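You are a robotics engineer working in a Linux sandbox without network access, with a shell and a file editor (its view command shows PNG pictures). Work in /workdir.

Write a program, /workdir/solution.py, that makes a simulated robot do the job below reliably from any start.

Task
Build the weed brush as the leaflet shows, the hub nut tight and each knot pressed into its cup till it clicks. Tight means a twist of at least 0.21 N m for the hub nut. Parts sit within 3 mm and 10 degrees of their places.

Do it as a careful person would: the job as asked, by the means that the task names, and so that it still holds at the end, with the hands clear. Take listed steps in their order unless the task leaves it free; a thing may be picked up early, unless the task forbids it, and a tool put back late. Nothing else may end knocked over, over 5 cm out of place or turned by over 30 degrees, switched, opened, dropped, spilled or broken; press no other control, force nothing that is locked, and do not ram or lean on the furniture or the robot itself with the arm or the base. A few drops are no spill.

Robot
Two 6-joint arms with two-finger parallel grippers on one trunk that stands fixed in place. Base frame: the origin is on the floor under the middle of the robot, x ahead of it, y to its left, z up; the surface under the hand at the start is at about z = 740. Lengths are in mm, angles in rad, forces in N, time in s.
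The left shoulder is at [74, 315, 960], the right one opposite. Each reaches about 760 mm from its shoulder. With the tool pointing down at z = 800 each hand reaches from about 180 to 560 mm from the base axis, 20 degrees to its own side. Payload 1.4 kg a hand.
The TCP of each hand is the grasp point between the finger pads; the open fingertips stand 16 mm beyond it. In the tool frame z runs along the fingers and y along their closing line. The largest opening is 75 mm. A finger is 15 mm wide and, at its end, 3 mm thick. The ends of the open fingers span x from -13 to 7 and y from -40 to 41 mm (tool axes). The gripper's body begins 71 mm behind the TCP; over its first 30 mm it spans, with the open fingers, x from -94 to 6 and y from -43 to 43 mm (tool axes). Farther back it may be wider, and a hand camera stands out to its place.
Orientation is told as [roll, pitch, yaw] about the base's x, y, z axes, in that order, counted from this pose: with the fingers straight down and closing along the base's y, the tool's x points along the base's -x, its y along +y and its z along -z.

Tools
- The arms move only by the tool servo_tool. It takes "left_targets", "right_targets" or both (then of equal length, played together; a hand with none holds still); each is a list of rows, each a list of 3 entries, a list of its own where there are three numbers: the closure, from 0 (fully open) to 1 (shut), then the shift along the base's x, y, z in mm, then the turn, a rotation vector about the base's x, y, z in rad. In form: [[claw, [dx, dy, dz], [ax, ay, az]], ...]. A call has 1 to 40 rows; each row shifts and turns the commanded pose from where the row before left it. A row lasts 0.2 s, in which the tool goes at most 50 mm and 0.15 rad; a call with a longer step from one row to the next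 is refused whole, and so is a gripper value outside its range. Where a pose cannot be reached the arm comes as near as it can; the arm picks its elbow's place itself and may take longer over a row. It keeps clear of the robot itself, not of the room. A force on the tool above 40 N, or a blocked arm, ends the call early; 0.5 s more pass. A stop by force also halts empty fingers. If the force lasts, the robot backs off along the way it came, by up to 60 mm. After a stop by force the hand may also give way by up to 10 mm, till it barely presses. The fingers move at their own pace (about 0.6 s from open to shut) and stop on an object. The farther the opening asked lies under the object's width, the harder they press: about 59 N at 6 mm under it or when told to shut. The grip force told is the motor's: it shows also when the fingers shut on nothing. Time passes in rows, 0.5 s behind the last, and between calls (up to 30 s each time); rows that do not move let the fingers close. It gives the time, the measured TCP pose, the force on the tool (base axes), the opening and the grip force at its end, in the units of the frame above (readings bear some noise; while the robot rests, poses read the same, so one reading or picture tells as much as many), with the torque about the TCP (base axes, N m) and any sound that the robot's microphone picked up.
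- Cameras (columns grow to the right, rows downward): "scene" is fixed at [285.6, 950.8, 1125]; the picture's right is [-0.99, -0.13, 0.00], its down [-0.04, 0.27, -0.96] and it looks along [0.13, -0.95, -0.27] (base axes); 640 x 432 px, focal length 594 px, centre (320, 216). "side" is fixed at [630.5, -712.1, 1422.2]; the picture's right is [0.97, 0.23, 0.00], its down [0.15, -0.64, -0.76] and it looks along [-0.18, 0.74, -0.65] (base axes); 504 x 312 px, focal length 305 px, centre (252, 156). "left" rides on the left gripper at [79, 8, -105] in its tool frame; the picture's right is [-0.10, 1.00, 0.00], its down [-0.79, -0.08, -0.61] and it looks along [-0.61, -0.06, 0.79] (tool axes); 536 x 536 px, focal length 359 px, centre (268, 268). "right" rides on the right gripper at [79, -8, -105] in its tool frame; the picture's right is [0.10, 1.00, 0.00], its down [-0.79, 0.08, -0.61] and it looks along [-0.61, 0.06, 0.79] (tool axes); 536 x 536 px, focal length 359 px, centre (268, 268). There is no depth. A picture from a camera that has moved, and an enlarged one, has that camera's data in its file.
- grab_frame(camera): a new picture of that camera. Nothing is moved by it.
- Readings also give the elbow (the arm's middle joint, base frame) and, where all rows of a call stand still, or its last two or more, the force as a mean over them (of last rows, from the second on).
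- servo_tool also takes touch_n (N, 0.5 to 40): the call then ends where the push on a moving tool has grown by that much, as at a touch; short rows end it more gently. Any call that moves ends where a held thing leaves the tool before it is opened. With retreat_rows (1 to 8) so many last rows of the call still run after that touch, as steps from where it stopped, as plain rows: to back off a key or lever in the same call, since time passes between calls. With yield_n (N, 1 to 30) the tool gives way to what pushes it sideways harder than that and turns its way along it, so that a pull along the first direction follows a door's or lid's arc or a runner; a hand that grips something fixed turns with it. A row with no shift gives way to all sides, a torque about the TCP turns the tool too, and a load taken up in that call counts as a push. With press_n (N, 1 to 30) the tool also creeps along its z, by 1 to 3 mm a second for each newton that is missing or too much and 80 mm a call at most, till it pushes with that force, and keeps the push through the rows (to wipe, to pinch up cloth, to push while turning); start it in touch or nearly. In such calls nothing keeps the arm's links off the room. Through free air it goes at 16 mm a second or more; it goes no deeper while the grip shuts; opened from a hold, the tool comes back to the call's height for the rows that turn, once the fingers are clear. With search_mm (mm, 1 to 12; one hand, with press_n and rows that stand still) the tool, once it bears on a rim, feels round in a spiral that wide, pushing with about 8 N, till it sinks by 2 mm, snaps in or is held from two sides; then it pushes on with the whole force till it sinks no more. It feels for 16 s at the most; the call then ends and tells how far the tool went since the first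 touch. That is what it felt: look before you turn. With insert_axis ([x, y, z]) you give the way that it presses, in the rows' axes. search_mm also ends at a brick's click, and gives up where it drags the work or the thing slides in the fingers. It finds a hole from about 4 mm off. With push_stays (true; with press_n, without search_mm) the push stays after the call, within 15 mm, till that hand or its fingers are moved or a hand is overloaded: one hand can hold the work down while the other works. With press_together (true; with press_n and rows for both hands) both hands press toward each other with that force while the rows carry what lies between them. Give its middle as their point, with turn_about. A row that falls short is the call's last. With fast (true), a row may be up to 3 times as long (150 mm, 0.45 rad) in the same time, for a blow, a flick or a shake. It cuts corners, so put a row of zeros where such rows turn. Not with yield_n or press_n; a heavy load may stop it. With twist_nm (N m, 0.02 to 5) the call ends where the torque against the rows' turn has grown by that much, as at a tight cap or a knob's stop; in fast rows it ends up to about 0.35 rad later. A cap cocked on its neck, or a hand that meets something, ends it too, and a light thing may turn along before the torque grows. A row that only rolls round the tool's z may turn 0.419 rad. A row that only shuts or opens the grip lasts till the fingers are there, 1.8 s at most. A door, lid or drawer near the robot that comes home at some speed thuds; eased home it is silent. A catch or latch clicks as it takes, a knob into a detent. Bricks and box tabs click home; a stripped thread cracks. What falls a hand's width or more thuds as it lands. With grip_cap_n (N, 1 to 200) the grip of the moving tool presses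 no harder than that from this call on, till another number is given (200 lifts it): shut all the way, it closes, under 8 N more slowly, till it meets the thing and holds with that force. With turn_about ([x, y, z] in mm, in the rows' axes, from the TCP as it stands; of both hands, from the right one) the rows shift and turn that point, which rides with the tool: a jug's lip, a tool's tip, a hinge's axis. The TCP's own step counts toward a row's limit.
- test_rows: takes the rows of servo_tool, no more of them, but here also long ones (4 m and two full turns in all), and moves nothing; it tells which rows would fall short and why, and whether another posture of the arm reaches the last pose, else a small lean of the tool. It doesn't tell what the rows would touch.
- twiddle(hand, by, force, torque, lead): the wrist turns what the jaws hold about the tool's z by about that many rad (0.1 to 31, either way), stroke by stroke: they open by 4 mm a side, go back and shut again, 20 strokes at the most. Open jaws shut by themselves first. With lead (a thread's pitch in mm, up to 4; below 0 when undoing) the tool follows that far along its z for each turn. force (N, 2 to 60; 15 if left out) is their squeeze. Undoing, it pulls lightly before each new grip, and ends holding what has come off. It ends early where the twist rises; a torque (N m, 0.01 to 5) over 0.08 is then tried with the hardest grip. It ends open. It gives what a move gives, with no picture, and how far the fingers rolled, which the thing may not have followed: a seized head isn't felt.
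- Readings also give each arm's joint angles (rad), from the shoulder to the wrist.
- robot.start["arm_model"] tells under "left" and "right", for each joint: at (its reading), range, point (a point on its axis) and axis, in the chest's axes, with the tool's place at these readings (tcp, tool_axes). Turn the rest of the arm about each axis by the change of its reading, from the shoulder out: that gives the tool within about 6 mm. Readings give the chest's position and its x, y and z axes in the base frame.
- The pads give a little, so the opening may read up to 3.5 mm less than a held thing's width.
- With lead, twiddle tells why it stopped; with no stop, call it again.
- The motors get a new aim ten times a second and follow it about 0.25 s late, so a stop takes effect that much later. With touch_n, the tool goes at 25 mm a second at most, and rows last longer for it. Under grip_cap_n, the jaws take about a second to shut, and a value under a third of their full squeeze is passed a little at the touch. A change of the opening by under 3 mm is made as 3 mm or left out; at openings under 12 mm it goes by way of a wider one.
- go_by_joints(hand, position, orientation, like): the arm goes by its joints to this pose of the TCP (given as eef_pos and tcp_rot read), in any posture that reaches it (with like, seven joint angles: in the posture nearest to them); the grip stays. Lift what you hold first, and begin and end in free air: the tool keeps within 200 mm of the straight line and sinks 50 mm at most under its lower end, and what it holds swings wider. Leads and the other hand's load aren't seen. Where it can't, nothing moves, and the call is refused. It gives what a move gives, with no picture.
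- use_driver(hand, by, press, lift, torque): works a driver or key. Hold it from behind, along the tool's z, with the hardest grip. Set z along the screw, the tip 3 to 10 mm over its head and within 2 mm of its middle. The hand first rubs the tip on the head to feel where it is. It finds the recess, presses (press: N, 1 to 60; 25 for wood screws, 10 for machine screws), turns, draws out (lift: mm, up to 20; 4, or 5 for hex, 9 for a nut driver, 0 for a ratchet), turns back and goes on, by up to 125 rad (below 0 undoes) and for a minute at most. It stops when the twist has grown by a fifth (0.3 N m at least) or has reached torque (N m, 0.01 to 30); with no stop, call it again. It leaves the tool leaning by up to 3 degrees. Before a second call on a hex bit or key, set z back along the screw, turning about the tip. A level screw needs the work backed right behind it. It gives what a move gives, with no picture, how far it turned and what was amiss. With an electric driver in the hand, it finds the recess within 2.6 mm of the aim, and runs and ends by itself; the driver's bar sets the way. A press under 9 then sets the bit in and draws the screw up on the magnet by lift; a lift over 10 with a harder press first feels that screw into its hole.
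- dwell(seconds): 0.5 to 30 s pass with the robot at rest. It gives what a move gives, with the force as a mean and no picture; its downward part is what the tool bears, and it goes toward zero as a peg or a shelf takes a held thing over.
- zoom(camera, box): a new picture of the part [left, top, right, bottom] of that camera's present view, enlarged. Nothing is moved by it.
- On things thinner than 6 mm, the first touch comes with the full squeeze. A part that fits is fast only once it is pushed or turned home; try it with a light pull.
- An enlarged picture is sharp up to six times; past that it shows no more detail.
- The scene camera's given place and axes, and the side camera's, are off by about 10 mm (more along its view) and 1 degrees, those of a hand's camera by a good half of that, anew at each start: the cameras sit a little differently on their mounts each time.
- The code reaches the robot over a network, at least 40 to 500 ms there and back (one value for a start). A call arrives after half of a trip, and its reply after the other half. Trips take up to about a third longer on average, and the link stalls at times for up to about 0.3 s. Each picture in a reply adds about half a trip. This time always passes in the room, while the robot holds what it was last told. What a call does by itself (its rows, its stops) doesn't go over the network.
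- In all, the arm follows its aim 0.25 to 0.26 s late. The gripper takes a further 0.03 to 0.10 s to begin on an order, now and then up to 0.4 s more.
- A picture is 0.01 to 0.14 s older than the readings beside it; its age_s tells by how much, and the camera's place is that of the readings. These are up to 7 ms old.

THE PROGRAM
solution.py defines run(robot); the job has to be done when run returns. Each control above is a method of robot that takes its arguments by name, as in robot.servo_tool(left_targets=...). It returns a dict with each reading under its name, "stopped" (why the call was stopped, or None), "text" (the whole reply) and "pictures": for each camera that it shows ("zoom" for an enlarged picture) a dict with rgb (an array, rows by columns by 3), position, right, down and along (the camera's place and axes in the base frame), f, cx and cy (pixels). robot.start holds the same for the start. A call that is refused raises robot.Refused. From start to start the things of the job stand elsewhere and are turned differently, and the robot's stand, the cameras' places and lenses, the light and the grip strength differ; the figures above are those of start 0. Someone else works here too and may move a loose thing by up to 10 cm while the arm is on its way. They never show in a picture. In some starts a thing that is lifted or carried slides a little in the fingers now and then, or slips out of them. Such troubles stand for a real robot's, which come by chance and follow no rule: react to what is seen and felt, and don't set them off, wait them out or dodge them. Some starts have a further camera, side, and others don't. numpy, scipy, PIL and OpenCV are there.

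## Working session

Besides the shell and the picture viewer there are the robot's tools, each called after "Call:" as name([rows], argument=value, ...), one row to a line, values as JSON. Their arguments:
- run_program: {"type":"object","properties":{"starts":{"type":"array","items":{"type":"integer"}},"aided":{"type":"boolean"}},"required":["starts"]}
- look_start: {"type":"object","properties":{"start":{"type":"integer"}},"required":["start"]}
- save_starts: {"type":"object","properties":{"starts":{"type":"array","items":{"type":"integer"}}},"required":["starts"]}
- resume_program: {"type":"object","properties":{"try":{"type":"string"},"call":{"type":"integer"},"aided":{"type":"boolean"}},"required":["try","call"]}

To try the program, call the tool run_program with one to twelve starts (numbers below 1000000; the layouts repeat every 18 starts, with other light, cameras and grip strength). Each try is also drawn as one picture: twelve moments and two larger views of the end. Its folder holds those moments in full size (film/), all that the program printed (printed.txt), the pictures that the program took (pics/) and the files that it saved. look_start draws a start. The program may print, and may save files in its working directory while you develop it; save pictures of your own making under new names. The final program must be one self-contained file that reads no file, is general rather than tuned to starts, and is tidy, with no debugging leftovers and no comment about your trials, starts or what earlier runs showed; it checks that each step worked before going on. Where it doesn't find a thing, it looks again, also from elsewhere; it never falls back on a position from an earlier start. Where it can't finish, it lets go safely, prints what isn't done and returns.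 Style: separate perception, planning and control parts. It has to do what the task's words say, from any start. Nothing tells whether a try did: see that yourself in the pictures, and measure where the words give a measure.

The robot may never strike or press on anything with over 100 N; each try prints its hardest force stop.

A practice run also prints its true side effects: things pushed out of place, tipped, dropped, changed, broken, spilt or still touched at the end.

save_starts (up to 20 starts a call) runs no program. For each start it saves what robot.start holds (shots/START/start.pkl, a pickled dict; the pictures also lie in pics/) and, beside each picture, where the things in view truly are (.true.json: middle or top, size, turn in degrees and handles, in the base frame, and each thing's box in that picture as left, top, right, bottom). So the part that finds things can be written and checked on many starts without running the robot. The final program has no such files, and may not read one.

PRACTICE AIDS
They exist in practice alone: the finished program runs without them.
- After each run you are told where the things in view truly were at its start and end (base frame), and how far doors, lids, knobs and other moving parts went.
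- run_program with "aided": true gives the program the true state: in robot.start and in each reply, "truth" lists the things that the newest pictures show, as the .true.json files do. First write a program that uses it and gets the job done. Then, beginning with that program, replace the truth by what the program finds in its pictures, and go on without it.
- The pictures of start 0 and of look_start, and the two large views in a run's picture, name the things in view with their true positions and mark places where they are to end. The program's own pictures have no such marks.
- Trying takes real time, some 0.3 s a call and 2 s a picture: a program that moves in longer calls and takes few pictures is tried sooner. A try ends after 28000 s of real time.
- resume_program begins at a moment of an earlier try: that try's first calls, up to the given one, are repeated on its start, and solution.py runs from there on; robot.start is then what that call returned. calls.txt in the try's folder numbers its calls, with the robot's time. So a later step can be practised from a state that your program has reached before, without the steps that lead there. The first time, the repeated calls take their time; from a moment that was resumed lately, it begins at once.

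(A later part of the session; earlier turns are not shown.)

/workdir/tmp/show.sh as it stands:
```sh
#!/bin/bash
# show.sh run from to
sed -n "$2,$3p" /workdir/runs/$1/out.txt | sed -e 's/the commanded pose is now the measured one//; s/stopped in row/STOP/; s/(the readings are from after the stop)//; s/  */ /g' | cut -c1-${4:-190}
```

Call:
run_program(starts=[70,42,51,38,41,43], aided=true)

```text
start 70: the program ran to its end; ended at 349 s after 164 calls; force stops 0; side effects: none; picture: runs/029_start70/film.png
truly, at the start (base frame, mm): drive hub middle [199.0, 39.0, 754.0], turned -66.0 degrees; hub nut middle [486.0, -192.0, 759.0], turned 45.0 degrees; white knot middle [343.0, 25.0, 779.0], turned -45.0 degrees; white knot middle [303.0, 64.0, 779.0], turned -45.0 degrees; white knot middle [385.0, 67.0, 779.0], turned -22.0 degrees; white knot middle [634.0, -186.0, 758.0], turned -32.0 degrees; white knot middle [658.0, -291.0, 779.0], turned -45.0 degrees; white knot middle [541.0, -313.0, 754.0], turned -67.0 degrees; brown knot middle [480.0, 158.0, 758.0], turned 80.0 degrees; brown knot middle [346.0, 107.0, 779.0], turned -45.0 degrees; brown knot middle [382.0, 230.0, 758.0], turned 49.0 degrees; brown knot middle [715.0, -99.0, 758.0], turned -121.0 degrees; brown knot middle [585.0, -235.0, 758.0], turned 115.0 degrees; brown knot middle [597.0, -367.0, 755.0], turned -91.0 degrees; black knot middle [428.0, 110.0, 779.0], turned -45.0 degrees; black knot middle [422.0, 208.0, 758.0], turned 118.0 degrees
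truly, at the end (base frame, mm): drive hub middle [373.0, -41.0, 756.0], turned 90.0 degrees; hub nut middle [486.0, -192.0, 759.0], turned 45.0 degrees; white knot middle [343.0, 25.0, 779.0], turned -45.0 degrees; white knot middle [303.0, 64.0, 779.0], turned -45.0 degrees; white knot middle [385.0, 67.0, 779.0], turned -22.0 degrees; white knot middle [634.0, -186.0, 758.0], turned -32.0 degrees; white knot middle [658.0, -291.0, 779.0], turned -45.0 degrees; white knot middle [541.0, -313.0, 754.0], turned -67.0 degrees; brown knot middle [480.0, 158.0, 758.0], turned 80.0 degrees; brown knot middle [346.0, 107.0, 779.0], turned -45.0 degrees; brown knot middle [382.0, 230.0, 758.0], turned 49.0 degrees; brown knot middle [715.0, -99.0, 758.0], turned -121.0 degrees; brown knot middle [585.0, -235.0, 758.0], turned 115.0 degrees; brown knot middle [597.0, -367.0, 755.0], turned -91.0 degrees; black knot middle [428.0, 110.0, 779.0], turned -45.0 degrees; black knot middle [422.0, 208.0, 758.0], turned 118.0 degrees

start 42: the program ran to its end; ended at 438 s after 220 calls; force stops 0; side effects: none; picture: runs/029_start42/film.png
truly, at the start (base frame, mm): drive hub middle [270.0, 192.0, 755.0], turned 33.0 degrees; hub nut middle [294.0, -178.0, 759.0], turned -2.0 degrees; white knot middle [360.0, 225.0, 779.0], turned -90.0 degrees; white knot middle [434.0, 184.0, 758.0], turned -141.0 degrees; white knot middle [360.0, 337.0, 779.0], turned -90.0 degrees; white knot middle [360.0, -165.0, 779.0], turned -90.0 degrees; white knot middle [360.0, -221.0, 779.0], turned -90.0 degrees; white knot middle [275.0, 54.0, 756.0], turned 65.0 degrees; brown knot middle [384.0, 179.0, 758.0], turned -135.0 degrees; brown knot middle [548.0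, 189.0, 758.0], turned 48.0 degrees; brown knot middle [420.0, 337.0, 779.0], turned -90.0 degrees; brown knot middle [538.0, -151.0, 758.0], turned 69.0 degrees; brown knot middle [518.0, -207.0, 758.0], turned -42.0 degrees; brown knot middle [431.0, -311.0, 758.0], turned 71.0 degrees; black knot middle [480.0, 225.0, 779.0], turned -90.0 degrees; black knot middle [523.0, 240.0, 758.0], turned 164.0 degrees
truly, at the end (base frame, mm): drive hub middle [270.0, 192.0, 755.0], turned 33.0 degrees; hub nut middle [294.0, -178.0, 759.0], turned -2.0 degrees; white knot middle [360.0, 225.0, 779.0], turned -90.0 degrees; white knot middle [434.0, 184.0, 758.0], turned -141.0 degrees; white knot middle [360.0, 337.0, 779.0], turned -90.0 degrees; white knot middle [360.0, -165.0, 779.0], turned -90.0 degrees; white knot middle [360.0, -221.0, 779.0], turned -90.0 degrees; white knot middle [275.0, 54.0, 756.0], turned 65.0 degrees; brown knot middle [384.0, 179.0, 758.0], turned -135.0 degrees; brown knot middle [548.0, 189.0, 758.0], turned 48.0 degrees; brown knot middle [420.0, 337.0, 779.0], turned -90.0 degrees; brown knot middle [538.0, -151.0, 758.0], turned 69.0 degrees; brown knot middle [518.0, -207.0, 758.0], turned -42.0 degrees; brown knot middle [431.0, -311.0, 758.0], turned 71.0 degrees; black knot middle [480.0, 225.0, 779.0], turned -90.0 degrees; black knot middle [523.0, 240.0, 758.0], turned 164.0 degrees

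start 51: the program ran to its end; ended at 1585 s after 791 calls; force stops 0; side effects: none; picture: runs/029_start51/film.png
truly, at the start (base frame, mm): drive hub middle [270.0, 136.0, 755.0], turned -141.0 degrees; hub nut middle [299.0, -103.0, 759.0], turned -160.0 degrees; white knot middle [363.0, 196.0, 779.0], turned -81.0 degrees; white knot middle [323.0, 326.0, 758.0], turned 140.0 degrees; white knot middle [418.0, 191.0, 758.0], turned 74.0 degrees; white knot middle [360.0, -165.0, 779.0], turned -90.0 degrees; white knot middle [322.0, -220.0, 758.0], turned 144.0 degrees; white knot middle [288.0, -334.0, 758.0], turned -165.0 degrees; brown knot middle [420.0, 225.0, 779.0], turned -90.0 degrees; brown knot middle [420.0, 281.0, 779.0], turned -90.0 degrees; brown knot middle [527.0, 239.0, 758.0], turned 180.0 degrees; brown knot middle [360.0, -122.0, 758.0], turned 34.0 degrees; brown knot middle [539.0, -172.0, 758.0], turned 126.0 degrees; brown knot middle [567.0, -308.0, 758.0], turned 138.0 degrees; black knot middle [536.0, 176.0, 758.0], turned -105.0 degrees; black knot middle [538.0, 282.0, 758.0], turned -100.0 degrees
truly, at the end (base frame, mm): drive hub middle [455.0, 31.0, 766.0], turned -90.0 degrees; hub nut middle [455.0, 31.0, 784.0], turned -152.0 degrees; white knot middle [503.0, 58.0, 790.0], turned -93.0 degrees; white knot middle [455.0, -25.0, 790.0], turned 77.0 degrees; white knot middle [406.0, 3.0, 790.0], turned -133.0 degrees; white knot middle [503.0, 2.0, 790.0], turned -82.0 degrees; white knot middle [406.0, 59.0, 790.0], turned 66.0 degrees; white knot middle [455.0, 87.0, 790.0], turned -56.0 degrees; brown knot middle [556.0, 30.0, 790.0], turned -107.0 degrees; brown knot middle [506.0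, 118.0, 790.0], turned -111.0 degrees; brown knot middle [505.0, -57.0, 790.0], turned -167.0 degrees; brown knot middle [354.0, 31.0, 790.0], turned -145.0 degrees; brown knot middle [404.0, -57.0, 790.0], turned 58.0 degrees; brown knot middle [405.0, 118.0, 790.0], turned 144.0 degrees; black knot middle [542.0, -20.0, 790.0], turned -75.0 degrees; black knot middle [454.0, -70.0, 790.0], turned 106.0 degrees

start 38: the program ran to its end; ended at 1514 s after 803 calls; force stops 0; side effects: wb white1 is still touched; picture: runs/029_start38/film.png
truly, at the start (base frame, mm): drive hub middle [289.0, -10.0, 756.0], turned 2.0 degrees; hub nut middle [303.0, 85.0, 759.0], turned -156.0 degrees; white knot middle [327.0, 142.0, 758.0], turned 175.0 degrees; white knot middle [395.0, 138.0, 758.0], turned 99.0 degrees; white knot middle [534.0, 245.0, 758.0], turned 69.0 degrees; white knot middle [541.0, -249.0, 758.0], turned 56.0 degrees; white knot middle [542.0, -204.0, 758.0], turned -103.0 degrees; white knot middle [402.0, -365.0, 758.0], turned 94.0 degrees; brown knot middle [331.0, 190.0, 779.0], turned -178.0 degrees; brown knot middle [323.0, 288.0, 758.0], turned -160.0 degrees; brown knot middle [530.0, 290.0, 758.0], turned 162.0 degrees; brown knot middle [503.0, -161.0, 758.0], turned 108.0 degrees; brown knot middle [528.0, -297.0, 758.0], turned -152.0 degrees; brown knot middle [476.0, -410.0, 758.0], turned -18.0 degrees; black knot middle [420.0, 288.0, 779.0], turned 136.0 degrees; black knot middle [480.0, 231.0, 779.0], turned -90.0 degrees
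truly, at the end (base frame, mm): drive hub middle [457.0, -21.0, 766.0], turned -77.0 degrees; hub nut middle [456.0, -21.0, 784.0], turned -177.0 degrees; white knot middle [443.0, 34.0, 790.0], turned -153.0 degrees; white knot middle [407.0, 4.0, 817.0], turned 174.0 degrees; white knot middle [469.0, -75.0, 790.0], turned 65.0 degrees; white knot middle [510.0, -37.0, 790.0], turned 81.0 degrees; white knot middle [497.0, 18.0, 790.0], turned 180.0 degrees; white knot middle [416.0, -59.0, 790.0], turned -78.0 degrees; brown knot middle [331.0, 190.0, 779.0], turned -178.0 degrees; brown knot middle [324.0, 288.0, 759.0], turned -158.0 degrees; brown knot middle [530.0, 290.0, 759.0], turned 160.0 degrees; brown knot middle [503.0, -161.0, 759.0], turned 110.0 degrees; brown knot middle [528.0, -297.0, 759.0], turned -150.0 degrees; brown knot middle [476.0, -410.0, 759.0], turned -16.0 degrees; black knot middle [420.0, 287.0, 779.0], turned 136.0 degrees; black knot middle [480.0, 231.0, 779.0], turned -90.0 degrees

start 41: the program ran to its end; ended at 1976 s after 852 calls; force stops 0; side effects: none; picture: runs/029_start41/film.png
truly, at the start (base frame, mm): drive hub middle [305.0, 256.0, 756.0], turned -4.0 degrees; hub nut middle [579.0, -336.0, 759.0], turned -41.0 degrees; white knot middle [431.0, 143.0, 759.0], turned 55.0 degrees; white knot middle [542.0, 266.0, 758.0], turned 126.0 degrees; white knot middle [530.0, 177.0, 758.0], turned 113.0 degrees; white knot middle [403.0, -174.0, 758.0], turned -90.0 degrees; white knot middle [360.0, -271.0, 779.0], turned -90.0 degrees; white knot middle [355.0, -366.0, 759.0], turned -4.0 degrees; brown knot middle [529.0, 134.0, 758.0], turned 107.0 degrees; brown knot middle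 [420.0, 231.0, 779.0], turned -90.0 degrees; brown knot middle [330.0, 171.0, 758.0], turned 10.0 degrees; brown knot middle [478.0, -159.0, 758.0], turned 69.0 degrees; brown knot middle [420.0, -271.0, 779.0], turned -90.0 degrees; brown knot middle [405.0, -382.0, 758.0], turned -10.0 degrees; black knot middle [480.0, 175.0, 779.0], turned -90.0 degrees; black knot middle [527.0, 210.0, 758.0], turned -68.0 degrees
truly, at the end (base frame, mm): drive hub middle [454.0, -21.0, 766.0], turned -30.0 degrees; hub nut middle [455.0, -21.0, 784.0], turned -14.0 degrees; white knot middle [406.0, 8.0, 790.0], turned -153.0 degrees; white knot middle [455.0, 35.0, 790.0], turned -156.0 degrees; white knot middle [454.0, -77.0, 790.0], turned 54.0 degrees; white knot middle [406.0, -48.0, 790.0], turned 98.0 degrees; white knot middle [503.0, -49.0, 790.0], turned -68.0 degrees; white knot middle [503.0, 7.0, 790.0], turned 56.0 degrees; brown knot middle [404.0, -108.0, 790.0], turned -167.0 degrees; brown knot middle [505.0, -108.0, 790.0], turned -126.0 degrees; brown knot middle [354.0, -20.0, 790.0], turned 101.0 degrees; brown knot middle [404.0, 67.0, 790.0], turned 144.0 degrees; brown knot middle [556.0, -21.0, 790.0], turned -66.0 degrees; brown knot middle [505.0, 67.0, 790.0], turned 53.0 degrees; black knot middle [542.0, 30.0, 790.0], turned -99.0 degrees; black knot middle [367.0, -71.0, 790.0], turned 132.0 degrees

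start 43: the program ran to its end; ended at 1722 s after 813 calls; force stops 0; side effects: none; picture: runs/029_start43/film.png
truly, at the start (base frame, mm): drive hub middle [345.0, 230.0, 756.0], turned -66.0 degrees; hub nut middle [357.0, -105.0, 759.0], turned 8.0 degrees; white knot middle [410.0, 225.0, 779.0], turned -90.0 degrees; white knot middle [410.0, 281.0, 779.0], turned -90.0 degrees; white knot middle [385.0, 363.0, 758.0], turned 145.0 degrees; white knot middle [368.0, -175.0, 758.0], turned -176.0 degrees; white knot middle [410.0, -221.0, 779.0], turned -90.0 degrees; white knot middle [436.0, -342.0, 758.0], turned -51.0 degrees; brown knot middle [465.0, 183.0, 759.0], turned 144.0 degrees; brown knot middle [582.0, 324.0, 758.0], turned 31.0 degrees; brown knot middle [470.0, 337.0, 779.0], turned -90.0 degrees; brown knot middle [497.0, -130.0, 758.0], turned -96.0 degrees; brown knot middle [470.0, -221.0, 779.0], turned -90.0 degrees; brown knot middle [334.0, -54.0, 757.0], turned -173.0 degrees; black knot middle [586.0, 180.0, 758.0], turned -33.0 degrees; black knot middle [525.0, 183.0, 758.0], turned -40.0 degrees
truly, at the end (base frame, mm): drive hub middle [504.0, 31.0, 766.0], turned -82.0 degrees; hub nut middle [504.0, 30.0, 784.0], turned 23.0 degrees; white knot middle [548.0, 64.0, 790.0], turned -103.0 degrees; white knot middle [555.0, 9.0, 790.0], turned -120.0 degrees; white knot middle [511.0, -25.0, 790.0], turned -163.0 degrees; white knot middle [459.0, -4.0, 790.0], turned 130.0 degrees; white knot middle [497.0, 86.0, 790.0], turned -61.0 degrees; white knot middle [452.0, 52.0, 790.0], turned 54.0 degrees; brown knot middle [442.0, 111.0, 790.0], turned 119.0 degrees; brown knot middle [465.0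, -63.0, 790.0], turned 33.0 degrees; brown knot middle [604.0, 43.0, 790.0], turned -118.0 degrees; brown knot middle [404.0, 18.0, 790.0], turned -30.0 degrees; brown knot middle [565.0, -50.0, 790.0], turned -76.0 degrees; brown knot middle [543.0, 124.0, 790.0], turned -4.0 degrees; black knot middle [597.0, -9.0, 790.0], turned -13.0 degrees; black knot middle [423.0, -31.0, 790.0], turned -127.0 degrees
```

```bash
cd /workdir && tail -150 tmp/mem.log | grep -E "Mem|load" | awk '{print $3,$4}' | paste - - | awk 'NR%5==0' | tr '\n' ';'; echo; for s in 70 42 51 38 41 43; do echo "--- $s"; grep -E "^(!!!|FOUND|END|GAVE|Traceback|[A-Za-z]*Error)" runs/029_start$s/out.txt | sed "s/\['.*'persist', /[/" | cut -c1-200; grep SAVED runs/029_start$s/out.txt | tail -1; done
```

```text
1610 2067	1.10, 1.66,;1204 2631	0.07, 0.72,;1218 2695	0.39, 0.43,;1218 2731	0.24, 0.28,;1214 2769	0.18, 0.24,;1238 2759	0.25, 0.26,;1235 2767	0.44, 0.27,;1223 2764	0.22, 0.34,;771 3222	0.20, 0.27,;344 3679	0.00, 0.10,;
--- 70
FOUND [('white', 6), ('brown', 6), ('black', 6)] 20
!!! the hub cannot be taken as planned ['fit_hub', 'carry_to', 'pick', 'inspect']
!!! the left hand did not get hold of the hub ['fit_hub', 'carry_to', 'pick']
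!!! the hub is not down in its place ['fit_hub', 'carry_to']
!!! the left hand finds no clear way ['fit_hub', 'carry_to', 'pick', 'inspect', 'reach', 'send_home', 'move']
!!! the left hand was stopped: it cannot go as far ['persist', 'tidy_up', 'draw_back', 'line', 'trace', 'follow', 'play']
!!! the left hand was stopped: it cannot go as far ['persist', 'tidy_up', 'draw_back', 'line', 'trace', 'follow', 'play']
!!! the left hand was stopped: it cannot go as far ['persist', 'tidy_up', 'draw_back', 'line', 'trace', 'follow', 'play']
!!! the left hand was stopped: it cannot go as far ['persist', 'tidy_up', 'draw_back', 'line', 'trace', 'follow', 'play']
Traceback (most recent call last):
SAVED job_77 t=151.3 cpu=46 rss=288 clock=15:29
--- 42
FOUND [('white', 6), ('brown', 6), ('black', 6)] 20
!!! the right hand was stopped: it cannot go as far ['pick', 'close_in', 'slide_round', 'line', 'trace', 'follow', 'play']
!!! the right hand was stopped: it cannot go as far ['pick', 'close_in', 'slide_round', 'line', 'trace', 'follow', 'play']
!!! the right hand was stopped: it cannot go as far ['pick', 'close_in', 'slide_round', 'line', 'trace', 'follow', 'play']
!!! the right hand was stopped: it cannot go as far ['pick', 'close_in', 'slide_round', 'line', 'trace', 'follow', 'play']
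!!! the right hand was stopped: it cannot go as far ['pick', 'close_in', 'slide_round', 'line', 'trace', 'follow', 'play']
!!! the right hand was stopped: it cannot go as far ['pick', 'close_in', 'slide_round', 'line', 'trace', 'follow', 'play']
!!! the right hand was stopped: it cannot go as far ['pick', 'close_in', 'slide_round', 'line', 'trace', 'follow', 'play']
!!! the right hand was stopped: it cannot go as far ['pick', 'close_in', 'slide_round', 'line', 'trace', 'follow', 'play']
Traceback (most recent call last):
SAVED job_77 t=150.1 cpu=41 rss=284 clock=15:29
--- 51
FOUND [('white', 6), ('brown', 6), ('black', 6)] 20
!!! the hub cannot be taken as planned ['fit_hub', 'carry_to', 'pick', 'inspect']
!!! the hub slipped out of the left hand ['fit_hub', 'carry_to', 'enter', 'reach', 'move', 'follow', 'play']
END t= 1584.9 free [[], [], []]
SAVED job_789 t=1578.7 cpu=127 rss=293 clock=16:09
--- 38
FOUND [('white', 6), ('brown', 6), ('black', 6)] 20
!!! the right hand was stopped: it cannot go as far ['hand_over', 'close_in', 'slide_round', 'line', 'trace', 'follow', 'play']
!!! the right hand did not get hold of the white knot ['fit_knot', 'pick']
!!! the white knot does not go into its place ['fit_knot', 'enter']
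!!! the white knot does not go into its place ['fit_knot', 'enter']
!!! the white knot does not go into its place ['fit_knot', 'enter']
!!! the white knot does not go into its place ['fit_knot', 'enter']
!!! the white knot is no longer where it was ['fit_knot', 'pick', 'inspect']
!!! the white knot does not go into its place ['fit_knot', 'enter']
Traceback (most recent call last):
SAVED job_368 t=809.7 cpu=71 rss=291 clock=15:46
--- 41
FOUND [('white', 6), ('brown', 6), ('black', 6)] 20
!!! the left hand cannot bring the hub to its place ['fit_hub', 'carry_to', 'enter', 'placing']
!!! the left hand cannot bring the hub to its place ['fit_hub', 'carry_to', 'enter', 'placing']
!!! the left hand cannot bring the hub to its place ['fit_hub', 'carry_to', 'enter', 'placing']
END t= 1975.6 free [[], [], []]
SAVED job_850 t=1968.5 cpu=131 rss=291 clock=16:16
--- 43
FOUND [('white', 6), ('brown', 6), ('black', 6)] 20
END t= 1722.3 free [[], [], []]
SAVED job_811 t=1715.8 cpu=119 rss=290 clock=16:12
```

```bash
cd /workdir
tmp/show.sh 029_start42 80 125 230; echo; grep -n "out of reach" runs/029_start42/out.txt | head -2 | cut -c150-600
```

```text
===== 0 put the drive hub on
PICK right hub [269.72 192.41 756.88] [-0.39 -0.02 0.92] seat 8.5 angle 10 open 51.0 cost 8.6
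 #78 t=178.3 r[24] p=[248.9, 188.7, 866.7] F=[-0.3, 0.3, 0.2] Mz=-0.02 w=66.1 
 #79 zoom right
 #80 t=181.1 r[8] p=[230.8, 189.2, 835.8] F=[0.8, 1.1, -0.3] Mz=-0.02 w=66.1 
 #81 zoom right
 seen hub [270.36 194.05 755.09] ax=[-0.35 -0.01 0.94] tilt=20.7 corner=59.8 | ERR [-0.4 2.1 -0.3] tilt=21 yaw=33.0 drive hub q 0.72 open 56.0 cost 1.0
 #82 t=183.5 r[4] p=[231.4, 189.8, 837.2] F=[-0.1, 0.2, 0.1] Mz=0.0 w=56.0 ["right hand out of reach, approached as far as the arm can: row 1 (row 1: the arm would meet the robot's body; short by 12.0 mm and 0.0 rad)"]
!!! the right hand was stopped: it cannot go as far ['pick', 'close_in', 'slide_round', 'line', 'trace', 'follow', 'play']
Trouble: the right hand was stopped: it cannot go as far.
 #83 t=184.6 r[2] p=[231.4, 189.8, 837.2] F=[-0.1, 0.2, 0.2] Mz=0.01 w=56.0 
 #84 t=186.2 r[4] p=[212.4, 180.8, 879.1] F=[0.7, 0.1, -0.6] Mz=-0.03 w=56.0 
 off [-2.2 -0.6 1.1] 0.1 elbow 63
PICK right hub [270.36 194.05 755.09] [-0.35 -0.01 0.94] seat 8.5 angle 30 open 56.0 cost 5.3
 #85 t=191.0 r[17] p=[311.6, 169.9, 849.3] F=[-1.8, -0.7, 0.4] Mz=0.0 w=66.1 
 #86 zoom right
 #87 t=194.0 r[9] p=[268.2, 189.4, 836.5] F=[0.4, 0.0, -0.4] Mz=0.02 w=66.1 
 #88 zoom right
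 seen hub [268.52 194.28 753.6 ] ax=[-0.35 -0. 0.94] tilt=20.7 corner=56.9 | ERR [-2.3 2.3 -1.8] tilt=21 yaw=33.0 drive hub q 0.69 open 56.0 cost 0.7
 #89 t=196.4 r[4] p=[264.3, 201.7, 801.9] F=[-1.2, -5.1, 0.4] Mz=0.02 w=56.0 
 off [0.9 0.9 0.3] 0.4 elbow 56
 #90 t=197.8 r[3] p=[261.7, 202.2, 790.9] F=[-0.3, 1.1, 0.6] Mz=0.03 w=56.0 
 off [-0.1 -0.4 -1. ] 0.3 elbow 58
 #91 t=198.8 r[4] p=[261.6, 202.1, 790.7] F=[1.2, 0.8, 0.2] Mz=-0.01 w=56.0 ["right hand out of reach, approached as far as the arm can: row 1 (row 1: the arm would meet the robot's body; short by 4.0 mm and 0.0 rad)"]
!!! the right hand was stopped: it cannot go as far ['pick', 'close_in', 'slide_round', 'line', 'trace', 'follow', 'play']
Trouble: the right hand was stopped: it cannot go as far.
 #92 t=200.0 r[2] p=[261.6, 202.1, 790.7] F=[-0.6, -0.3, 0.2] Mz=0.0 w=56.0 
 #93 t=201.5 r[4] p=[269.0, 193.5, 835.0] F=[-0.3, 0.1, -0.5] Mz=-0.01 w=56.0 
 off [-1.2 0.4 0.7] 0.2 elbow 55
 #94 t=207.5 r[26] p=[276.5, -407.3, 982.2] F=[0.9, 0.0, 0.1] Mz=0.04 w=75.1 
 #95 t=210.5 l[11] p=[347.8, 438.8, 897.8] F=[-0.6, -0.3, 0.2] Mz=0.01 w=75.1 
 #96 zoom left
 #97 t=213.5 l[9] p=[347.6, 286.4, 897.1] F=[0.1, -0.2, -0.7] Mz=-0.04 w=75.1 
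 #98 zoom left
 #99 t=216.4 l[9] p=[347.1, 122.3, 897.8] F=[0.2, 0.8, -0.7] Mz=0.01 w=75.1 
 #100 zoom left
 #101 t=219.2 l[8] p=[446.9, 173.0, 903.2] F=[-0.4, -1.3, 0.3] Mz=-0.01 w=75.1 
 #102 zoom left
 #103 t=222.1 l[9] p=[450.3, 315.4, 897.0] F=[-0.1, -0.8, -0.1] Mz=-0.01 w=75.1 
 #104 zoom left
 #105 t=225.2 l[9] p=[444.2, 458.5, 905.0] F=[-1.3, -0.9, -0.9] Mz=0.03 w=75.1 
 #106 zoom left
 #107 t=227.9 l[8] p=[537.7, 422.1, 899.6] F=[-1.1, -0.2, -0.6] Mz=0.01 w=75.1 
 #108 zoom left
 #109 t=230.7 l[8] p=[536.3, 291.4, 897.3] F=[1.8, 0.5, 0.4] Mz=-0.01 w=75.1 
 #110 zoom left

1 (row 1: the arm would meet the robot's body; short by 12.0 mm and 0.0 rad)"]
w 1 (row 1: the arm would meet the robot's body; short by 4.0 mm and 0.0 rad)"]
```

```bash
cd /workdir && tmp/show.sh 029_start70 80 260 200 | grep -vE "^ off|zoom" | head -110
```

```text
===== 0 put the drive hub on
PICK right hub [195.52 36.33 756.5 ] [0. 0. 1.] seat 8.5 angle 50 open 56.0 cost 9.8
 #78 t=185.2 r[28] p=[233.8, -30.5, 823.9] F=[0.1, 0.1, -0.2] Mz=-0.04 w=66.1 
 #80 t=188.4 r[10] p=[239.4, 14.2, 810.4] F=[-0.6, -1.6, 0.2] Mz=-0.01 w=66.1 
!!! the hub cannot be taken as planned ['whole', 'go_on', 'persist', 'fit_hub', 'carry_to', 'pick', 'inspect']
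Trouble: the hub cannot be taken as planned.
PICK left hub [200.09 38.18 755.49] [-0.24 -0.24 0.94] seat 8.5 angle 50 open 54.0 cost 15.7
 #82 t=195.7 r[25] p=[278.0, -403.6, 981.8] F=[1.0, 0.1, 1.1] Mz=0.03 w=66.1 
 #83 t=202.5 l[30] p=[227.0, 52.1, 856.5] F=[-0.9, -1.0, -0.3] Mz=0.06 w=66.1 
 #85 t=205.5 l[9] p=[247.8, 58.0, 831.6] F=[-0.7, 0.2, 0.8] Mz=-0.01 w=66.1 
 seen hub [197.59 39.18 756.28] ax=[-0.23 -0.24 0.94] tilt=19.5 corner=21.4 | ERR [-2.2 0.2 1.9] tilt=20 yaw=-66.0 drive hub q 0.63 open 54.0 cost 9.0
 #87 t=207.9 l[4] p=[222.5, 59.8, 798.1] F=[-0.1, -0.1, 0.4] Mz=-0.01 w=53.9 
 #88 t=209.3 l[3] p=[216.3, 59.1, 791.1] F=[0.4, -0.2, 0.5] Mz=-0.01 w=53.9 
 #89 t=210.9 l[4] p=[209.3, 56.3, 778.9] F=[1.5, 1.1, 3.5] Mz=-0.08 w=54.2 
 #90 t=211.9 l[1] p=[209.4, 56.2, 778.7] F=[5.0, -0.6, 4.7] Mz=-0.15 w=53.9 
 #91 t=213.0 l[2] p=[209.3, 56.4, 778.7] F=[4.8, 0.0, 4.9] Mz=-0.1 w=53.9 
 #92 t=214.8 l[5] p=[239.4, 58.6, 824.1] F=[-0.4, 0.5, -0.8] Mz=0.02 w=53.9 
!!! the left hand did not get hold of the hub ['<module>', 'run', 'whole', 'go_on', 'persist', 'fit_hub', 'carry_to', 'pick']
Trouble: the left hand did not get hold of the hub.
 #93 t=220.8 l[26] p=[280.6, 396.3, 978.6] F=[-1.0, -0.3, 1.1] Mz=0.0 w=75.1 
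 #94 t=225.8 l[21] p=[189.8, 123.4, 907.5] F=[-0.5, 0.4, 0.1] Mz=-0.03 w=75.1 
 #96 t=228.7 l[9] p=[277.1, 41.9, 909.8] F=[-1.0, 0.1, -0.3] Mz=0.0 w=75.1 
 #98 t=231.5 l[8] p=[357.6, -29.4, 901.0] F=[-0.8, 1.3, 0.3] Mz=-0.02 w=75.1 
 #100 t=234.2 l[8] p=[423.7, 66.4, 902.6] F=[0.5, -0.3, 0.0] Mz=0.03 w=75.1 
 #102 t=237.0 l[8] p=[350.5, 146.0, 909.7] F=[0.3, -0.3, 0.1] Mz=0.0 w=75.1 
 #104 t=239.7 l[8] p=[266.3, 236.8, 905.2] F=[0.7, -0.8, -0.4] Mz=-0.01 w=75.1 
 #106 t=242.5 l[8] p=[370.3, 308.2, 907.4] F=[-0.5, -0.6, -0.6] Mz=0.02 w=75.1 
 #108 t=245.2 l[8] p=[435.2, 219.8, 905.7] F=[-0.5, 0.5, 0.0] Mz=-0.01 w=75.1 
 #110 t=248.0 l[8] p=[505.6, 135.4, 895.3] F=[0.6, 0.2, -0.2] Mz=0.03 w=75.1 
 #112 t=251.8 l[13] p=[279.4, 395.7, 979.6] F=[0.5, -0.5, -0.5] Mz=-0.05 w=75.1 
 #113 t=255.6 r[15] p=[659.7, -407.8, 885.5] F=[-1.7, -0.2, -0.2] Mz=-0.01 w=75.1 
 #115 t=258.3 r[8] p=[595.3, -315.5, 897.9] F=[-0.2, -0.2, 0.1] Mz=0.01 w=75.1 
 #117 t=261.1 r[8] p=[531.7, -217.5, 897.8] F=[0.4, -0.9, 0.1] Mz=0.0 w=75.1 
 #119 t=263.9 r[8] p=[593.0, -160.8, 898.5] F=[-0.3, -0.9, 0.6] Mz=0.0 w=75.1 
 #121 t=266.6 r[8] p=[665.5, -257.5, 884.6] F=[0.2, -0.5, -0.6] Mz=0.01 w=75.1 
 #123 t=269.4 r[8] p=[734.5, -340.7, 867.2] F=[0.1, 0.2, 0.3] Mz=0.0 w=75.1 
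 #125 t=272.3 r[9] p=[709.9, -158.7, 864.2] F=[-0.6, 0.7, 0.1] Mz=-0.02 w=75.1 
 #127 t=275.1 r[8] p=[629.0, -70.5, 882.3] F=[0.1, 0.0, -0.8] Mz=0.01 w=75.1 
 #129 t=279.2 r[15] p=[278.6, -406.2, 981.4] F=[-2.0, 0.5, -0.5] Mz=-0.03 w=75.1 
PICK left hub [197.28 39.46 757.05] [-0.23 -0.25 0.94] seat 8.5 angle 50 open 54.0 cost 19.3
 #130 t=295.5 l[30] p=[227.3, 52.8, 859.0] F=[0.1, 0.1, 0.5] Mz=0.0 w=66.1 
 #132 t=298.4 l[9] p=[243.7, 57.9, 830.2] F=[-1.5, -1.1, -0.3] Mz=0.01 w=66.1 
 seen hub [196.88 39.01 755.44] ax=[-0.23 -0.23 0.94] tilt=19.1 corner=22.0 | ERR [-2.9 0. 1. ] tilt=20 yaw=-66.0 drive hub q 0.62 open 54.0 cost 15.4
 #134 t=300.9 l[4] p=[221.2, 59.0, 798.5] F=[-0.1, 0.1, 1.0] Mz=-0.01 w=53.9 
 #135 t=302.2 l[3] p=[216.8, 58.1, 789.4] F=[0.0, 0.0, 0.5] Mz=-0.02 w=53.9 
 #136 t=303.8 l[4] p=[209.4, 57.2, 777.5] F=[3.6, -0.5, 4.3] Mz=-0.15 w=53.9 
 #137 t=304.8 l[1] p=[209.4, 57.7, 777.4] F=[3.0, 0.9, 4.8] Mz=-0.13 w=53.9 
 #138 t=306.2 l[2] p=[209.1, 57.9, 777.3] F=[3.7, 0.0, 4.8] Mz=-0.1 w=42.0 
 take True 42.0 part in tool [ 2.25 1.09 17.42] [-0.77 0. -0.64]
 #139 t=307.6 l[3] p=[207.0, 58.4, 789.7] F=[-0.5, 0.3, -0.5] Mz=0.02 w=42.0 
ENTER left [547.89 -45.07 758.5 ] lean 50
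 #140 t=313.2 l[24] p=[537.6, -34.6, 809.1] F=[-1.2, 1.2, -0.2] Mz=0.02 w=42.0 
 #141 t=316.8 r[14] p=[459.1, -158.8, 961.8] F=[0.6, -1.3, -0.1] Mz=-0.02 w=75.1 
 disc (array([547. , -44.8]), 45.03) []
 disc (array([547.1, -44.8]), 45.09) []
 inhand q 0.71 dfoot [0.22 0.94 1.05] dtop [0.04 1.1 1.05] hub [543.35 -45.29 809.02] ax=[0. 0.01 1. ] tilt=0.5 corner=45.1 | ERR [-1.5 0.7 -0.4] tilt=1 yaw=74.0 drive hub
 #144 t=319.5 l[3] p=[542.0, -33.1, 805.0] F=[-1.0, 0.5, -1.2] Mz=0.05 w=42.0 
 #145 t=322.2 l[10] p=[541.5, -34.6, 769.9] F=[-0.2, -0.1, -0.8] Mz=-0.01 w=42.0 
 height 3.5 foot off [0.32 0.07] axis [0.01 0.01 1. ]
 height 3.5 foot off [0.32 0.07] axis [0.01 0.01 1. ]
 #146 t=324.4 l[7] p=[540.9, -34.3, 766.4] F=[-0.9, -0.2, 4.2] Mz=0.01 w=42.0 
 disc None []
 disc (array([547.1, -45.3]), 45.48) []
 inhand q 0.93 dfoot [ 2.34 3.17 -3.47] dtop [ 4.37 2.44 -3.62] hub [550.25 -41.37 762.57] ax=[ 0.14 -0.04 0.99] tilt=8.3 corner=44.8 | ERR [ 1.5 4.6 -4.8] tilt=1 yaw=74.0 drive hub
!!! the hub is not down in its place ['_run_code', '<module>', 'run', 'whole', 'go_on', 'persist', 'fit_hub', 'carry_to']
Trouble: the hub is not down in its place.
 #149 t=327.4 l[5] p=[542.8, -35.3, 793.5] F=[0.8, -1.1, -0.8] Mz=0.01 w=42.0 
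 #150 t=330.2 r[10] p=[275.0, -404.4, 980.8] F=[0.2, -0.5, 0.8] Mz=0.02 w=75.1 
 #151 t=332.4 l[7] p=[367.5, -26.5, 799.2] F=[0.2, -0.6, -0.3] Mz=-0.01 w=42.0 
 #152 t=333.8 l[3] p=[365.3, -27.1, 774.3] F=[0.2, -0.3, 0.0] Mz=0.0 w=42.0 
 #153 t=335.7 l[6] p=[366.7, -29.5, 760.6] F=[0.1, 0.9, 0.0] Mz=0.0 w=42.0 
 #154 t=336.9 l[2] p=[366.1, -30.7, 761.2] F=[0.0, 0.2, -0.4] Mz=-0.02 w=42.0 
 #155 t=338.2 l[2] p=[367.2, -32.0, 762.3] F=[0.0, -1.0, 0.3] Mz=-0.02 w=54.2 
 #156 t=339.8 l[4] p=[330.4, -27.8, 787.1] F=[-1.1, 0.9, 1.4] Mz=-0.02 w=54.2 
PICK right hub [373.89 -37.66 756.53] [-0.01 0.01 1. ] seat 8.5 angle 20 open 56.0 cost 3.5
!!! the left hand finds no clear way ['fit_hub', 'carry_to', 'pick', 'inspect', 'reach', 'send_home', 'move']
Trouble: the left hand finds no clear way.
 #157 t=341.3 l[2] p=[330.4, -27.7, 787.4] F=[0.0, 0.4, 0.7] Mz=-0.01 w=54.2 
 #158 t=342.2 l[4] p=[328.4, -26.0, 789.6] F=[1.4, -0.8, -1.9] Mz=-0.03 w=54.2 ["left hand out of reach, approached as far as the arm can: row 1 (row 1: the arm would meet the robot's body; short by 4
!!! the left hand was stopped: it cannot go as far ['persist', 'tidy_up', 'draw_back', 'line', 'trace', 'follow', 'play']
Trouble: the left hand was stopped: it cannot go as far.
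 #159 t=343.4 l[2] p=[328.4, -25.9, 789.5] F=[2.0, 0.3, -3.7] Mz=-0.01 w=54.2 
 #160 t=344.3 l[4] p=[328.4, -25.9, 789.5] F=[2.0, -0.3, -2.9] Mz=-0.01 w=54.2 ["left hand out of reach, approached as far as the arm can: row 1 (row 1: the arm would meet the robot's body; short by 1
!!! the left hand was stopped: it cannot go as far ['persist', 'tidy_up', 'draw_back', 'line', 'trace', 'follow', 'play']
Trouble: the left hand was stopped: it cannot go as far.
 #161 t=345.5 l[2] p=[328.4, -25.9, 789.5] F=[2.8, -1.4, -2.5] Mz=0.0 w=54.2 
 #162 t=346.5 l[4] p=[328.4, -25.9, 789.5] F=[2.1, -0.9, -2.5] Mz=0.01 w=54.2 ["left hand out of reach, approached as far as the arm can: row 1 (row 1: the arm would meet the robot's body; short by 11
!!! the left hand was stopped: it cannot go as far ['persist', 'tidy_up', 'draw_back', 'line', 'trace', 'follow', 'play']
Trouble: the left hand was stopped: it cannot go as far.
 #163 t=347.6 l[2] p=[328.4, -25.9, 789.5] F=[2.5, -1.6, -2.0] Mz=0.0 w=54.2 
 #164 t=348.6 l[4] p=[328.4, -25.9, 789.5] F=[1.9, -1.1, -2.2] Mz=-0.04 w=54.2 ["left hand out of reach, approached as far as the arm can: row 1 (row 1: the arm would meet the robot's body; short by 1
!!! the left hand was stopped: it cannot go as far ['persist', 'tidy_up', 'draw_back', 'line', 'trace', 'follow', 'play']
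Traceback (most recent call last):
 File "/workdir/dev/devtools.py", line 108, in whole
 go_on(job,R,job.step,last)
 ~~~~~^^^^^^^^^^^^^^^^^^^^^
 File "/workdir/dev/devtools.py", line 88, in go_on
 print('=====',k,steps[k][0]); ok=job.persist(steps[k][1]); job.step=k+1
 ~~~~~~~~~~~^^^^^^^^^^^^^
 File "/workdir/dev/lib.py", line 2577, in persist
 self.tidy_up()
 ~~~~~~~~~~~~^^
 File "/workdir/dev/lib.py", line 2426, in tidy_up
 self.draw_back(hand)
 ~~~~~~~~~~~~~~^^^^^^
 File "/workdir/dev/lib.py", line 2418, in draw_back
 hand.line(away, speed=0.5)
 ~~~~~~~~~^^^^^^^^^^^^^^^^^
 File "/workdir/dev/devtools.py", line 56, in g
 r=f(*a,**k)
```

```bash
cd /workdir && for s in 43 38 51 41; do echo "--- $s"; awk '/===== 2 /,/===== 4 /' runs/029_start$s/out.txt | grep -vE "^      off" | tail -24 | sed -e 's/the commanded pose is now the measured one//; s/stopped in row/STOP/; s/(the readings are from after the stop)//; s/  */ /g; s/p=\[[^]]*\]//' | cut -c1-150; done
```

```text
--- 43
 #219 t=525.3 l[3]  F=[-1.7, 1.0, -0.4] Mz=0.0 w=45.8 
 #220 t=526.7 l[2]  F=[-0.7, 1.7, 0.1] Mz=-0.04 w=28.8 
 take True 28.8 part in tool [-1.59 -0.1 8.18] [-0.34 0. -0.94]
 #221 t=528.4 l[5]  F=[-1.2, 0.5, 6.3] Mz=-0.01 w=28.8 
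 #222 t=529.5 l[22]  F=[-6.0, 4.5, 0.0] Mz=-0.04 w=28.8 {'twist_nm': 0.15} STOP 2 (left hand): the torque grew by the amount asked; 
 #223 t=531.3 l[2]  F=[1.3, -0.5, 0.7] Mz=-0.02 w=45.8 
 #224 t=532.3 l[1]  F=[-1.5, 2.7, 0.2] Mz=-0.03 w=45.8 
 #225 t=533.7 l[2]  F=[0.6, 0.7, -0.3] Mz=-0.02 w=28.6 
 take True 28.6 part in tool [ 1.74 -0.12 11.86] [-0.35 0.01 -0.94]
 #226 t=535.4 l[5]  F=[1.0, -0.8, 8.0] Mz=0.01 w=28.6 
 #227 t=537.3 l[5]  F=[-0.9, -0.4, 7.3] Mz=0.21 w=28.4 
 #228 t=539.1 l[5]  F=[0.9, -0.6, 7.5] Mz=0.3 w=28.4 
 #229 t=540.9 l[5]  F=[0.5, -0.6, 7.8] Mz=0.3 w=28.4 
 #230 t=542.6 l[5]  F=[0.3, -1.1, 8.9] Mz=0.32 w=28.4 
 #231 t=544.4 l[5]  F=[-3.2, 3.4, 0.2] Mz=-0.02 w=28.4 
 #232 t=545.9 l[2]  F=[-0.8, 0.4, -0.4] Mz=-0.04 w=40.4 
 #233 t=547.7 l[4]  F=[-4.0, 3.5, -0.7] Mz=-0.03 w=40.4 
SAVED job_233 t=547.7 cpu=48 rss=290 clock=15:40
===== 3 look at the disc
 #234 t=551.7 l[16]  F=[1.2, -0.2, 0.0] Mz=0.02 w=40.4 
 #235 zoom left
 disc (array([504.5, 30.2]), 6.83) []
SAVED job_235 t=551.7 cpu=48 rss=290 clock=15:40
===== 4 press in white knot 1
--- 38
 #170 t=419.2 r[2]  F=[1.3, 0.4, 0.3] Mz=-0.04 w=45.7 
 #171 t=423.3 r[17]  F=[1.2, 0.8, 0.1] Mz=-0.01 w=45.7 
 #172 t=424.6 r[2]  F=[-0.8, 0.2, 0.1] Mz=-0.04 w=28.6 
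 take True 28.6 part in tool [-1.34 -0.15 7.2 ] [-0.08 -0.01 -1. ]
 #173 t=426.2 r[5]  F=[1.2, 1.4, 8.2] Mz=-0.02 w=28.6 
 #174 t=427.9 r[5]  F=[-1.2, 0.0, 7.3] Mz=0.15 w=28.6 
 #175 t=429.5 r[5]  F=[0.2, 0.2, 7.2] Mz=0.17 w=28.6 
 #176 t=431.2 r[5]  F=[-0.5, -1.3, 8.0] Mz=0.2 w=28.6 
 #177 t=432.9 r[5]  F=[1.5, 1.3, 7.4] Mz=0.23 w=28.6 
 #178 t=434.5 r[5]  F=[-1.2, -1.4, 7.4] Mz=0.28 w=28.6 
 #179 t=436.2 r[5]  F=[-1.4, -1.6, 7.4] Mz=0.32 w=28.6 
 #180 t=437.8 r[5]  F=[-0.2, -1.8, 7.7] Mz=0.34 w=28.6 
 #181 t=439.5 r[5]  F=[-0.3, -1.3, 7.2] Mz=0.29 w=28.6 
 #182 t=441.1 r[5]  F=[-1.4, -1.3, 0.2] Mz=0.0 w=28.6 
 #183 t=442.4 r[2]  F=[0.1, -0.1, -0.5] Mz=0.0 w=39.8 
 #184 t=443.8 r[4]  F=[0.2, -0.6, -0.1] Mz=0.0 w=39.8 
SAVED job_184 t=443.8 cpu=46 rss=291 clock=15:37
===== 3 look at the disc
 #185 t=449.3 r[24]  F=[2.9, -0.5, 1.1] Mz=0.01 w=39.8 
 #186 t=453.4 l[17]  F=[0.3, 1.1, -0.3] Mz=-0.02 w=75.1 
 #187 zoom left
 disc (array([455.3, -20.8]), 0.01) []
SAVED job_187 t=453.4 cpu=46 rss=291 clock=15:37
===== 4 press in white knot 1
--- 51
 #242 t=529.1 l[5]  F=[2.4, -1.1, 6.9] Mz=-0.06 w=28.4 
 #243 t=530.1 l[31]  F=[2.4, -2.0, 1.4] Mz=-0.06 w=28.4 {'twist_nm': 0.15} STOP 2 (left hand): the torque grew by the amount asked; 
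 #244 t=531.4 l[2]  F=[0.5, -0.4, -0.5] Mz=-0.03 w=45.7 
 #245 t=532.2 l[1]  F=[1.2, -0.7, -0.5] Mz=0.0 w=45.7 
 #246 t=533.5 l[2]  F=[-1.8, 1.4, -0.8] Mz=-0.04 w=28.8 
 take True 28.8 part in tool [ 1.83 -1.38 5.34] [-0.09 0. -1. ]
 #247 t=535.1 l[5]  F=[-0.7, -0.1, 9.1] Mz=-0.04 w=28.8 
 #248 t=536.8 l[5]  F=[-1.9, 0.3, 7.4] Mz=0.16 w=28.8 
 #249 t=538.4 l[5]  F=[-1.0, 0.1, 6.7] Mz=0.24 w=28.8 
 #250 t=540.1 l[5]  F=[-0.1, -0.2, 7.9] Mz=0.26 w=28.8 
 #251 t=541.7 l[5]  F=[-1.0, -0.2, 7.9] Mz=0.21 w=28.8 
 #252 t=543.4 l[5]  F=[-1.7, 2.3, 7.6] Mz=0.34 w=28.8 
 #253 t=545.0 l[5]  F=[-2.7, 1.3, 8.7] Mz=0.32 w=28.8 
 #254 t=546.7 l[5]  F=[-1.5, -0.3, 7.2] Mz=0.33 w=28.8 
 #255 t=548.3 l[5]  F=[-3.1, 1.9, 0.1] Mz=0.01 w=28.8 
 #256 t=549.6 l[2]  F=[-0.1, -1.1, 0.5] Mz=-0.02 w=40.0 
 #257 t=551.1 l[4]  F=[-1.2, 0.7, -0.7] Mz=0.01 w=40.0 
SAVED job_257 t=551.1 cpu=58 rss=293 clock=15:39
===== 3 look at the disc
 #258 t=555.8 l[20]  F=[0.2, 0.5, -0.5] Mz=0.04 w=40.0 
 #259 zoom left
 disc (array([456.3, 30.3]), -0.09) []
SAVED job_259 t=555.8 cpu=59 rss=293 clock=15:39
===== 4 press in white knot 1
--- 41
 #282 t=698.2 r[32]  F=[1.6, 1.3, 0.8] Mz=-0.11 w=28.6 {'twist_nm': 0.15} STOP 2 (right hand): the torque grew by the amount asked; 
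 #283 t=699.7 r[2]  F=[0.9, 0.1, -0.1] Mz=-0.05 w=45.6 
 #284 t=700.8 r[1]  F=[-2.7, -1.8, 0.4] Mz=-0.01 w=45.6 
 #285 t=702.3 r[2]  F=[-0.2, 1.4, 1.6] Mz=0.01 w=28.6 
 take True 28.6 part in tool [ 1.53 0.53 12.51] [-0.09 0.01 -1. ]
 #286 t=704.2 r[5]  F=[-0.7, 0.6, 9.0] Mz=-0.03 w=28.6 
 #287 t=706.1 r[5]  F=[-0.9, -0.2, 9.5] Mz=0.13 w=28.6 
 #288 t=708.0 r[5]  F=[-2.1, -1.9, 9.6] Mz=0.14 w=28.6 
 #289 t=709.9 r[5]  F=[-0.2, -0.2, 9.0] Mz=0.13 w=28.6 
 #290 t=711.8 r[5]  F=[0.1, 0.7, 9.9] Mz=0.19 w=28.6 
 #291 t=713.9 r[5]  F=[-3.7, -3.2, 9.5] Mz=0.31 w=28.6 
 #292 t=715.8 r[5]  F=[-0.9, -1.1, 9.3] Mz=0.25 w=28.6 
 #293 t=717.6 r[5]  F=[-1.7, -1.6, 9.4] Mz=0.28 w=28.6 
 #294 t=719.6 r[5]  F=[1.0, 0.8, 1.3] Mz=-0.04 w=28.6 
 #295 t=721.1 r[2]  F=[-0.5, 0.8, 0.4] Mz=0.03 w=39.5 
 #296 t=722.9 r[4]  F=[4.2, 3.3, 0.3] Mz=-0.02 w=39.5 
SAVED job_296 t=722.9 cpu=58 rss=291 clock=15:43
===== 3 look at the disc
 #297 t=728.4 r[23]  F=[1.0, 0.0, 1.4] Mz=0.01 w=39.5 
 #298 t=732.9 l[18]  F=[1.1, -0.3, 1.2] Mz=0.0 w=74.5 
 #299 zoom left
 disc (array([455.3, -20.1]), -0.2) []
SAVED job_299 t=732.9 cpu=59 rss=291 clock=15:43
===== 4 press in white knot 1
```

```bash
cd /workdir && for s in 43 38 51 41; do echo "--- $s"; awk '/===== 2 /,/===== 3 /' runs/029_start$s/out.txt | grep -E "twist_nm" | sed -e 's/the commanded pose is now the measured one//; s/stopped in row/STOP/; s/(the readings are from after the stop)//; s/  */ /g; s/p=\[[^,]*,[^,]*,/z=/; s/{.*}//; s/t=[0-9.]* //; s/(.*//; s/w=.....//' | cut -c1-70 | paste - - ; done;  awk '/===== 2 /,/===== 4 /' runs/029_start38/out.txt | grep -vE "^      off" | tail -32 | head -8 | cut -c1-200
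```

```text
--- 43
 #130 l[22] z= 804.7] F=[-4.0, 1.8, 1.1] Mz=0.09  	 #136 l[22] z= 811.0] F=[-2.3, 1.4, 3.3] Mz=0.02  
 #142 l[22] z= 803.8] F=[-4.8, 1.6, 0.7] Mz=0.08  	 #147 l[22] z= 803.9] F=[5.2, -3.4, -1.7] Mz=0.02  
 #151 l[22] z= 809.7] F=[0.4, -0.2, 0.7] Mz=0.04  	 #155 l[22] z= 801.8] F=[-2.8, 1.6, -1.3] Mz=0.05  
 #159 l[22] z= 808.6] F=[-2.2, 1.0, 0.7] Mz=0.02  	 #163 l[22] z= 800.7] F=[0.3, -1.2, -1.5] Mz=0.08  
 #167 l[22] z= 807.3] F=[-4.9, 1.5, -0.6] Mz=0.04  	 #171 l[22] z= 800.7] F=[-2.0, 0.1, -1.6] Mz=0.01  
 #175 l[22] z= 804.7] F=[-4.6, 1.3, 0.4] Mz=0.02  	 #179 l[22] z= 800.5] F=[-3.2, 0.7, -1.6] Mz=0.05  
 #183 l[22] z= 803.6] F=[3.3, -1.3, 1.6] Mz=0.04  	 #188 l[22] z= 797.5] F=[-2.5, -0.1, 3.6] Mz=0.04  
 #194 l[22] z= 799.2] F=[1.7, -1.4, -2.0] Mz=-0.08  STOP 5 	 #209 l[22] z= 795.6] F=[-5.1, 3.1, 0.0] Mz=-0.02  STOP 2 
 #222 l[22] z= 798.3] F=[-6.0, 4.5, 0.0] Mz=-0.04  STOP 2 	
--- 38
 #129 r[32] z= 807.4] F=[-1.9, -1.2, 0.4] Mz=0.08  	 #135 r[32] z= 804.7] F=[0.3, 0.1, 2.2] Mz=0.06  
 #140 r[32] z= 804.4] F=[0.2, 0.6, -1.1] Mz=0.06  	 #144 r[32] z= 806.7] F=[2.3, 0.7, 0.3] Mz=0.05  
 #148 r[32] z= 802.8] F=[-0.7, -1.0, -1.2] Mz=0.01  	 #152 r[32] z= 801.4] F=[0.8, 1.4, -0.4] Mz=-0.02  
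 #156 r[32] z= 803.3] F=[2.0, 2.1, -0.1] Mz=0.02  	 #160 r[32] z= 801.0] F=[0.0, 0.0, -0.2] Mz=0.04  
 #164 r[32] z= 800.8] F=[-2.5, -1.1, -1.4] Mz=0.0  	 #169 r[32] z= 801.4] F=[0.3, 1.5, 0.4] Mz=0.01  STOP 17 
--- 51
 #188 l[31] z= 805.1] F=[-3.9, 3.7, 0.0] Mz=0.0  	 #194 l[31] z= 801.2] F=[0.6, -1.5, -0.9] Mz=0.02  
 #199 l[31] z= 802.5] F=[-0.4, -1.0, -0.4] Mz=0.04  	 #203 l[31] z= 803.9] F=[1.5, -1.0, 0.0] Mz=0.01  
 #207 l[31] z= 802.9] F=[-1.9, -0.3, -0.1] Mz=0.04  	 #211 l[31] z= 802.9] F=[4.7, -3.1, 0.0] Mz=0.07  
 #215 l[31] z= 800.8] F=[-3.9, 3.5, 0.1] Mz=0.03  	 #219 l[31] z= 802.1] F=[1.4, -1.9, -0.2] Mz=0.08  
 #223 l[31] z= 799.1] F=[-1.4, 1.3, 0.4] Mz=0.1  	 #228 l[31] z= 801.4] F=[0.2, -0.1, -0.4] Mz=0.04  STOP 19 
 #243 l[31] z= 798.0] F=[2.4, -2.0, 1.4] Mz=-0.06  STOP 2 	
--- 41
 #228 r[32] z= 804.5] F=[1.4, 1.7, 1.3] Mz=0.06  	 #234 r[32] z= 804.4] F=[5.4, 3.1, 0.8] Mz=0.04  
 #239 r[32] z= 805.6] F=[-2.6, -2.3, 0.4] Mz=0.05  	 #243 r[32] z= 804.5] F=[1.2, 0.3, 0.5] Mz=0.0  
 #247 r[32] z= 804.4] F=[-2.6, -0.9, 0.1] Mz=0.08  	 #251 r[32] z= 803.7] F=[-1.9, -0.7, 0.1] Mz=0.07  
 #255 r[32] z= 802.0] F=[-0.2, 0.2, 0.2] Mz=-0.05  	 #259 r[32] z= 802.7] F=[2.1, 1.2, 0.9] Mz=-0.01  
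 #263 r[32] z= 798.1] F=[1.7, 1.3, 0.0] Mz=0.0  	 #268 r[32] z= 803.1] F=[-1.2, 1.1, 0.5] Mz=-0.06  STOP 20 
 #282 r[32] z= 799.0] F=[1.6, 1.3, 0.8] Mz=-0.11  STOP 2 	
  take True 29.0 part in tool [-0.12  0.06 10.02] [-0.09 -0.01 -1.  ]
    #164 t=402.6  r[32] p=[455.9, -24.0, 800.8] F=[-2.5, -1.1, -1.4] Mz=0.0 w=29.0 {'twist_nm': 0.15}  
    #165 t=403.8  r[2] p=[455.3, -22.7, 801.0] F=[2.0, 1.0, 0.4] Mz=0.03 w=45.9   
    #166 t=410.9  r[32] p=[455.9, -26.0, 800.2] F=[1.0, 0.2, 0.2] Mz=0.0 w=45.9   
    #167 t=412.1  r[2] p=[456.0, -26.4, 800.2] F=[0.8, 1.0, -0.4] Mz=-0.03 w=28.8   
  take True 28.8 part in tool [-0.56 -0.51 10.82] [-0.09  0.   -1.  ]
    #168 t=413.8  r[5] p=[455.2, -26.2, 799.1] F=[-0.2, -0.1, 7.0] Mz=0.02 w=28.8   
    #169 t=417.9  r[32] p=[455.4, -24.7, 801.4] F=[0.3, 1.5, 0.4] Mz=0.01 w=28.8 {'twist_nm': 0.15} stopped in row 17 (right hand): the torque grew by the amount asked; the commanded pose is now the m
```

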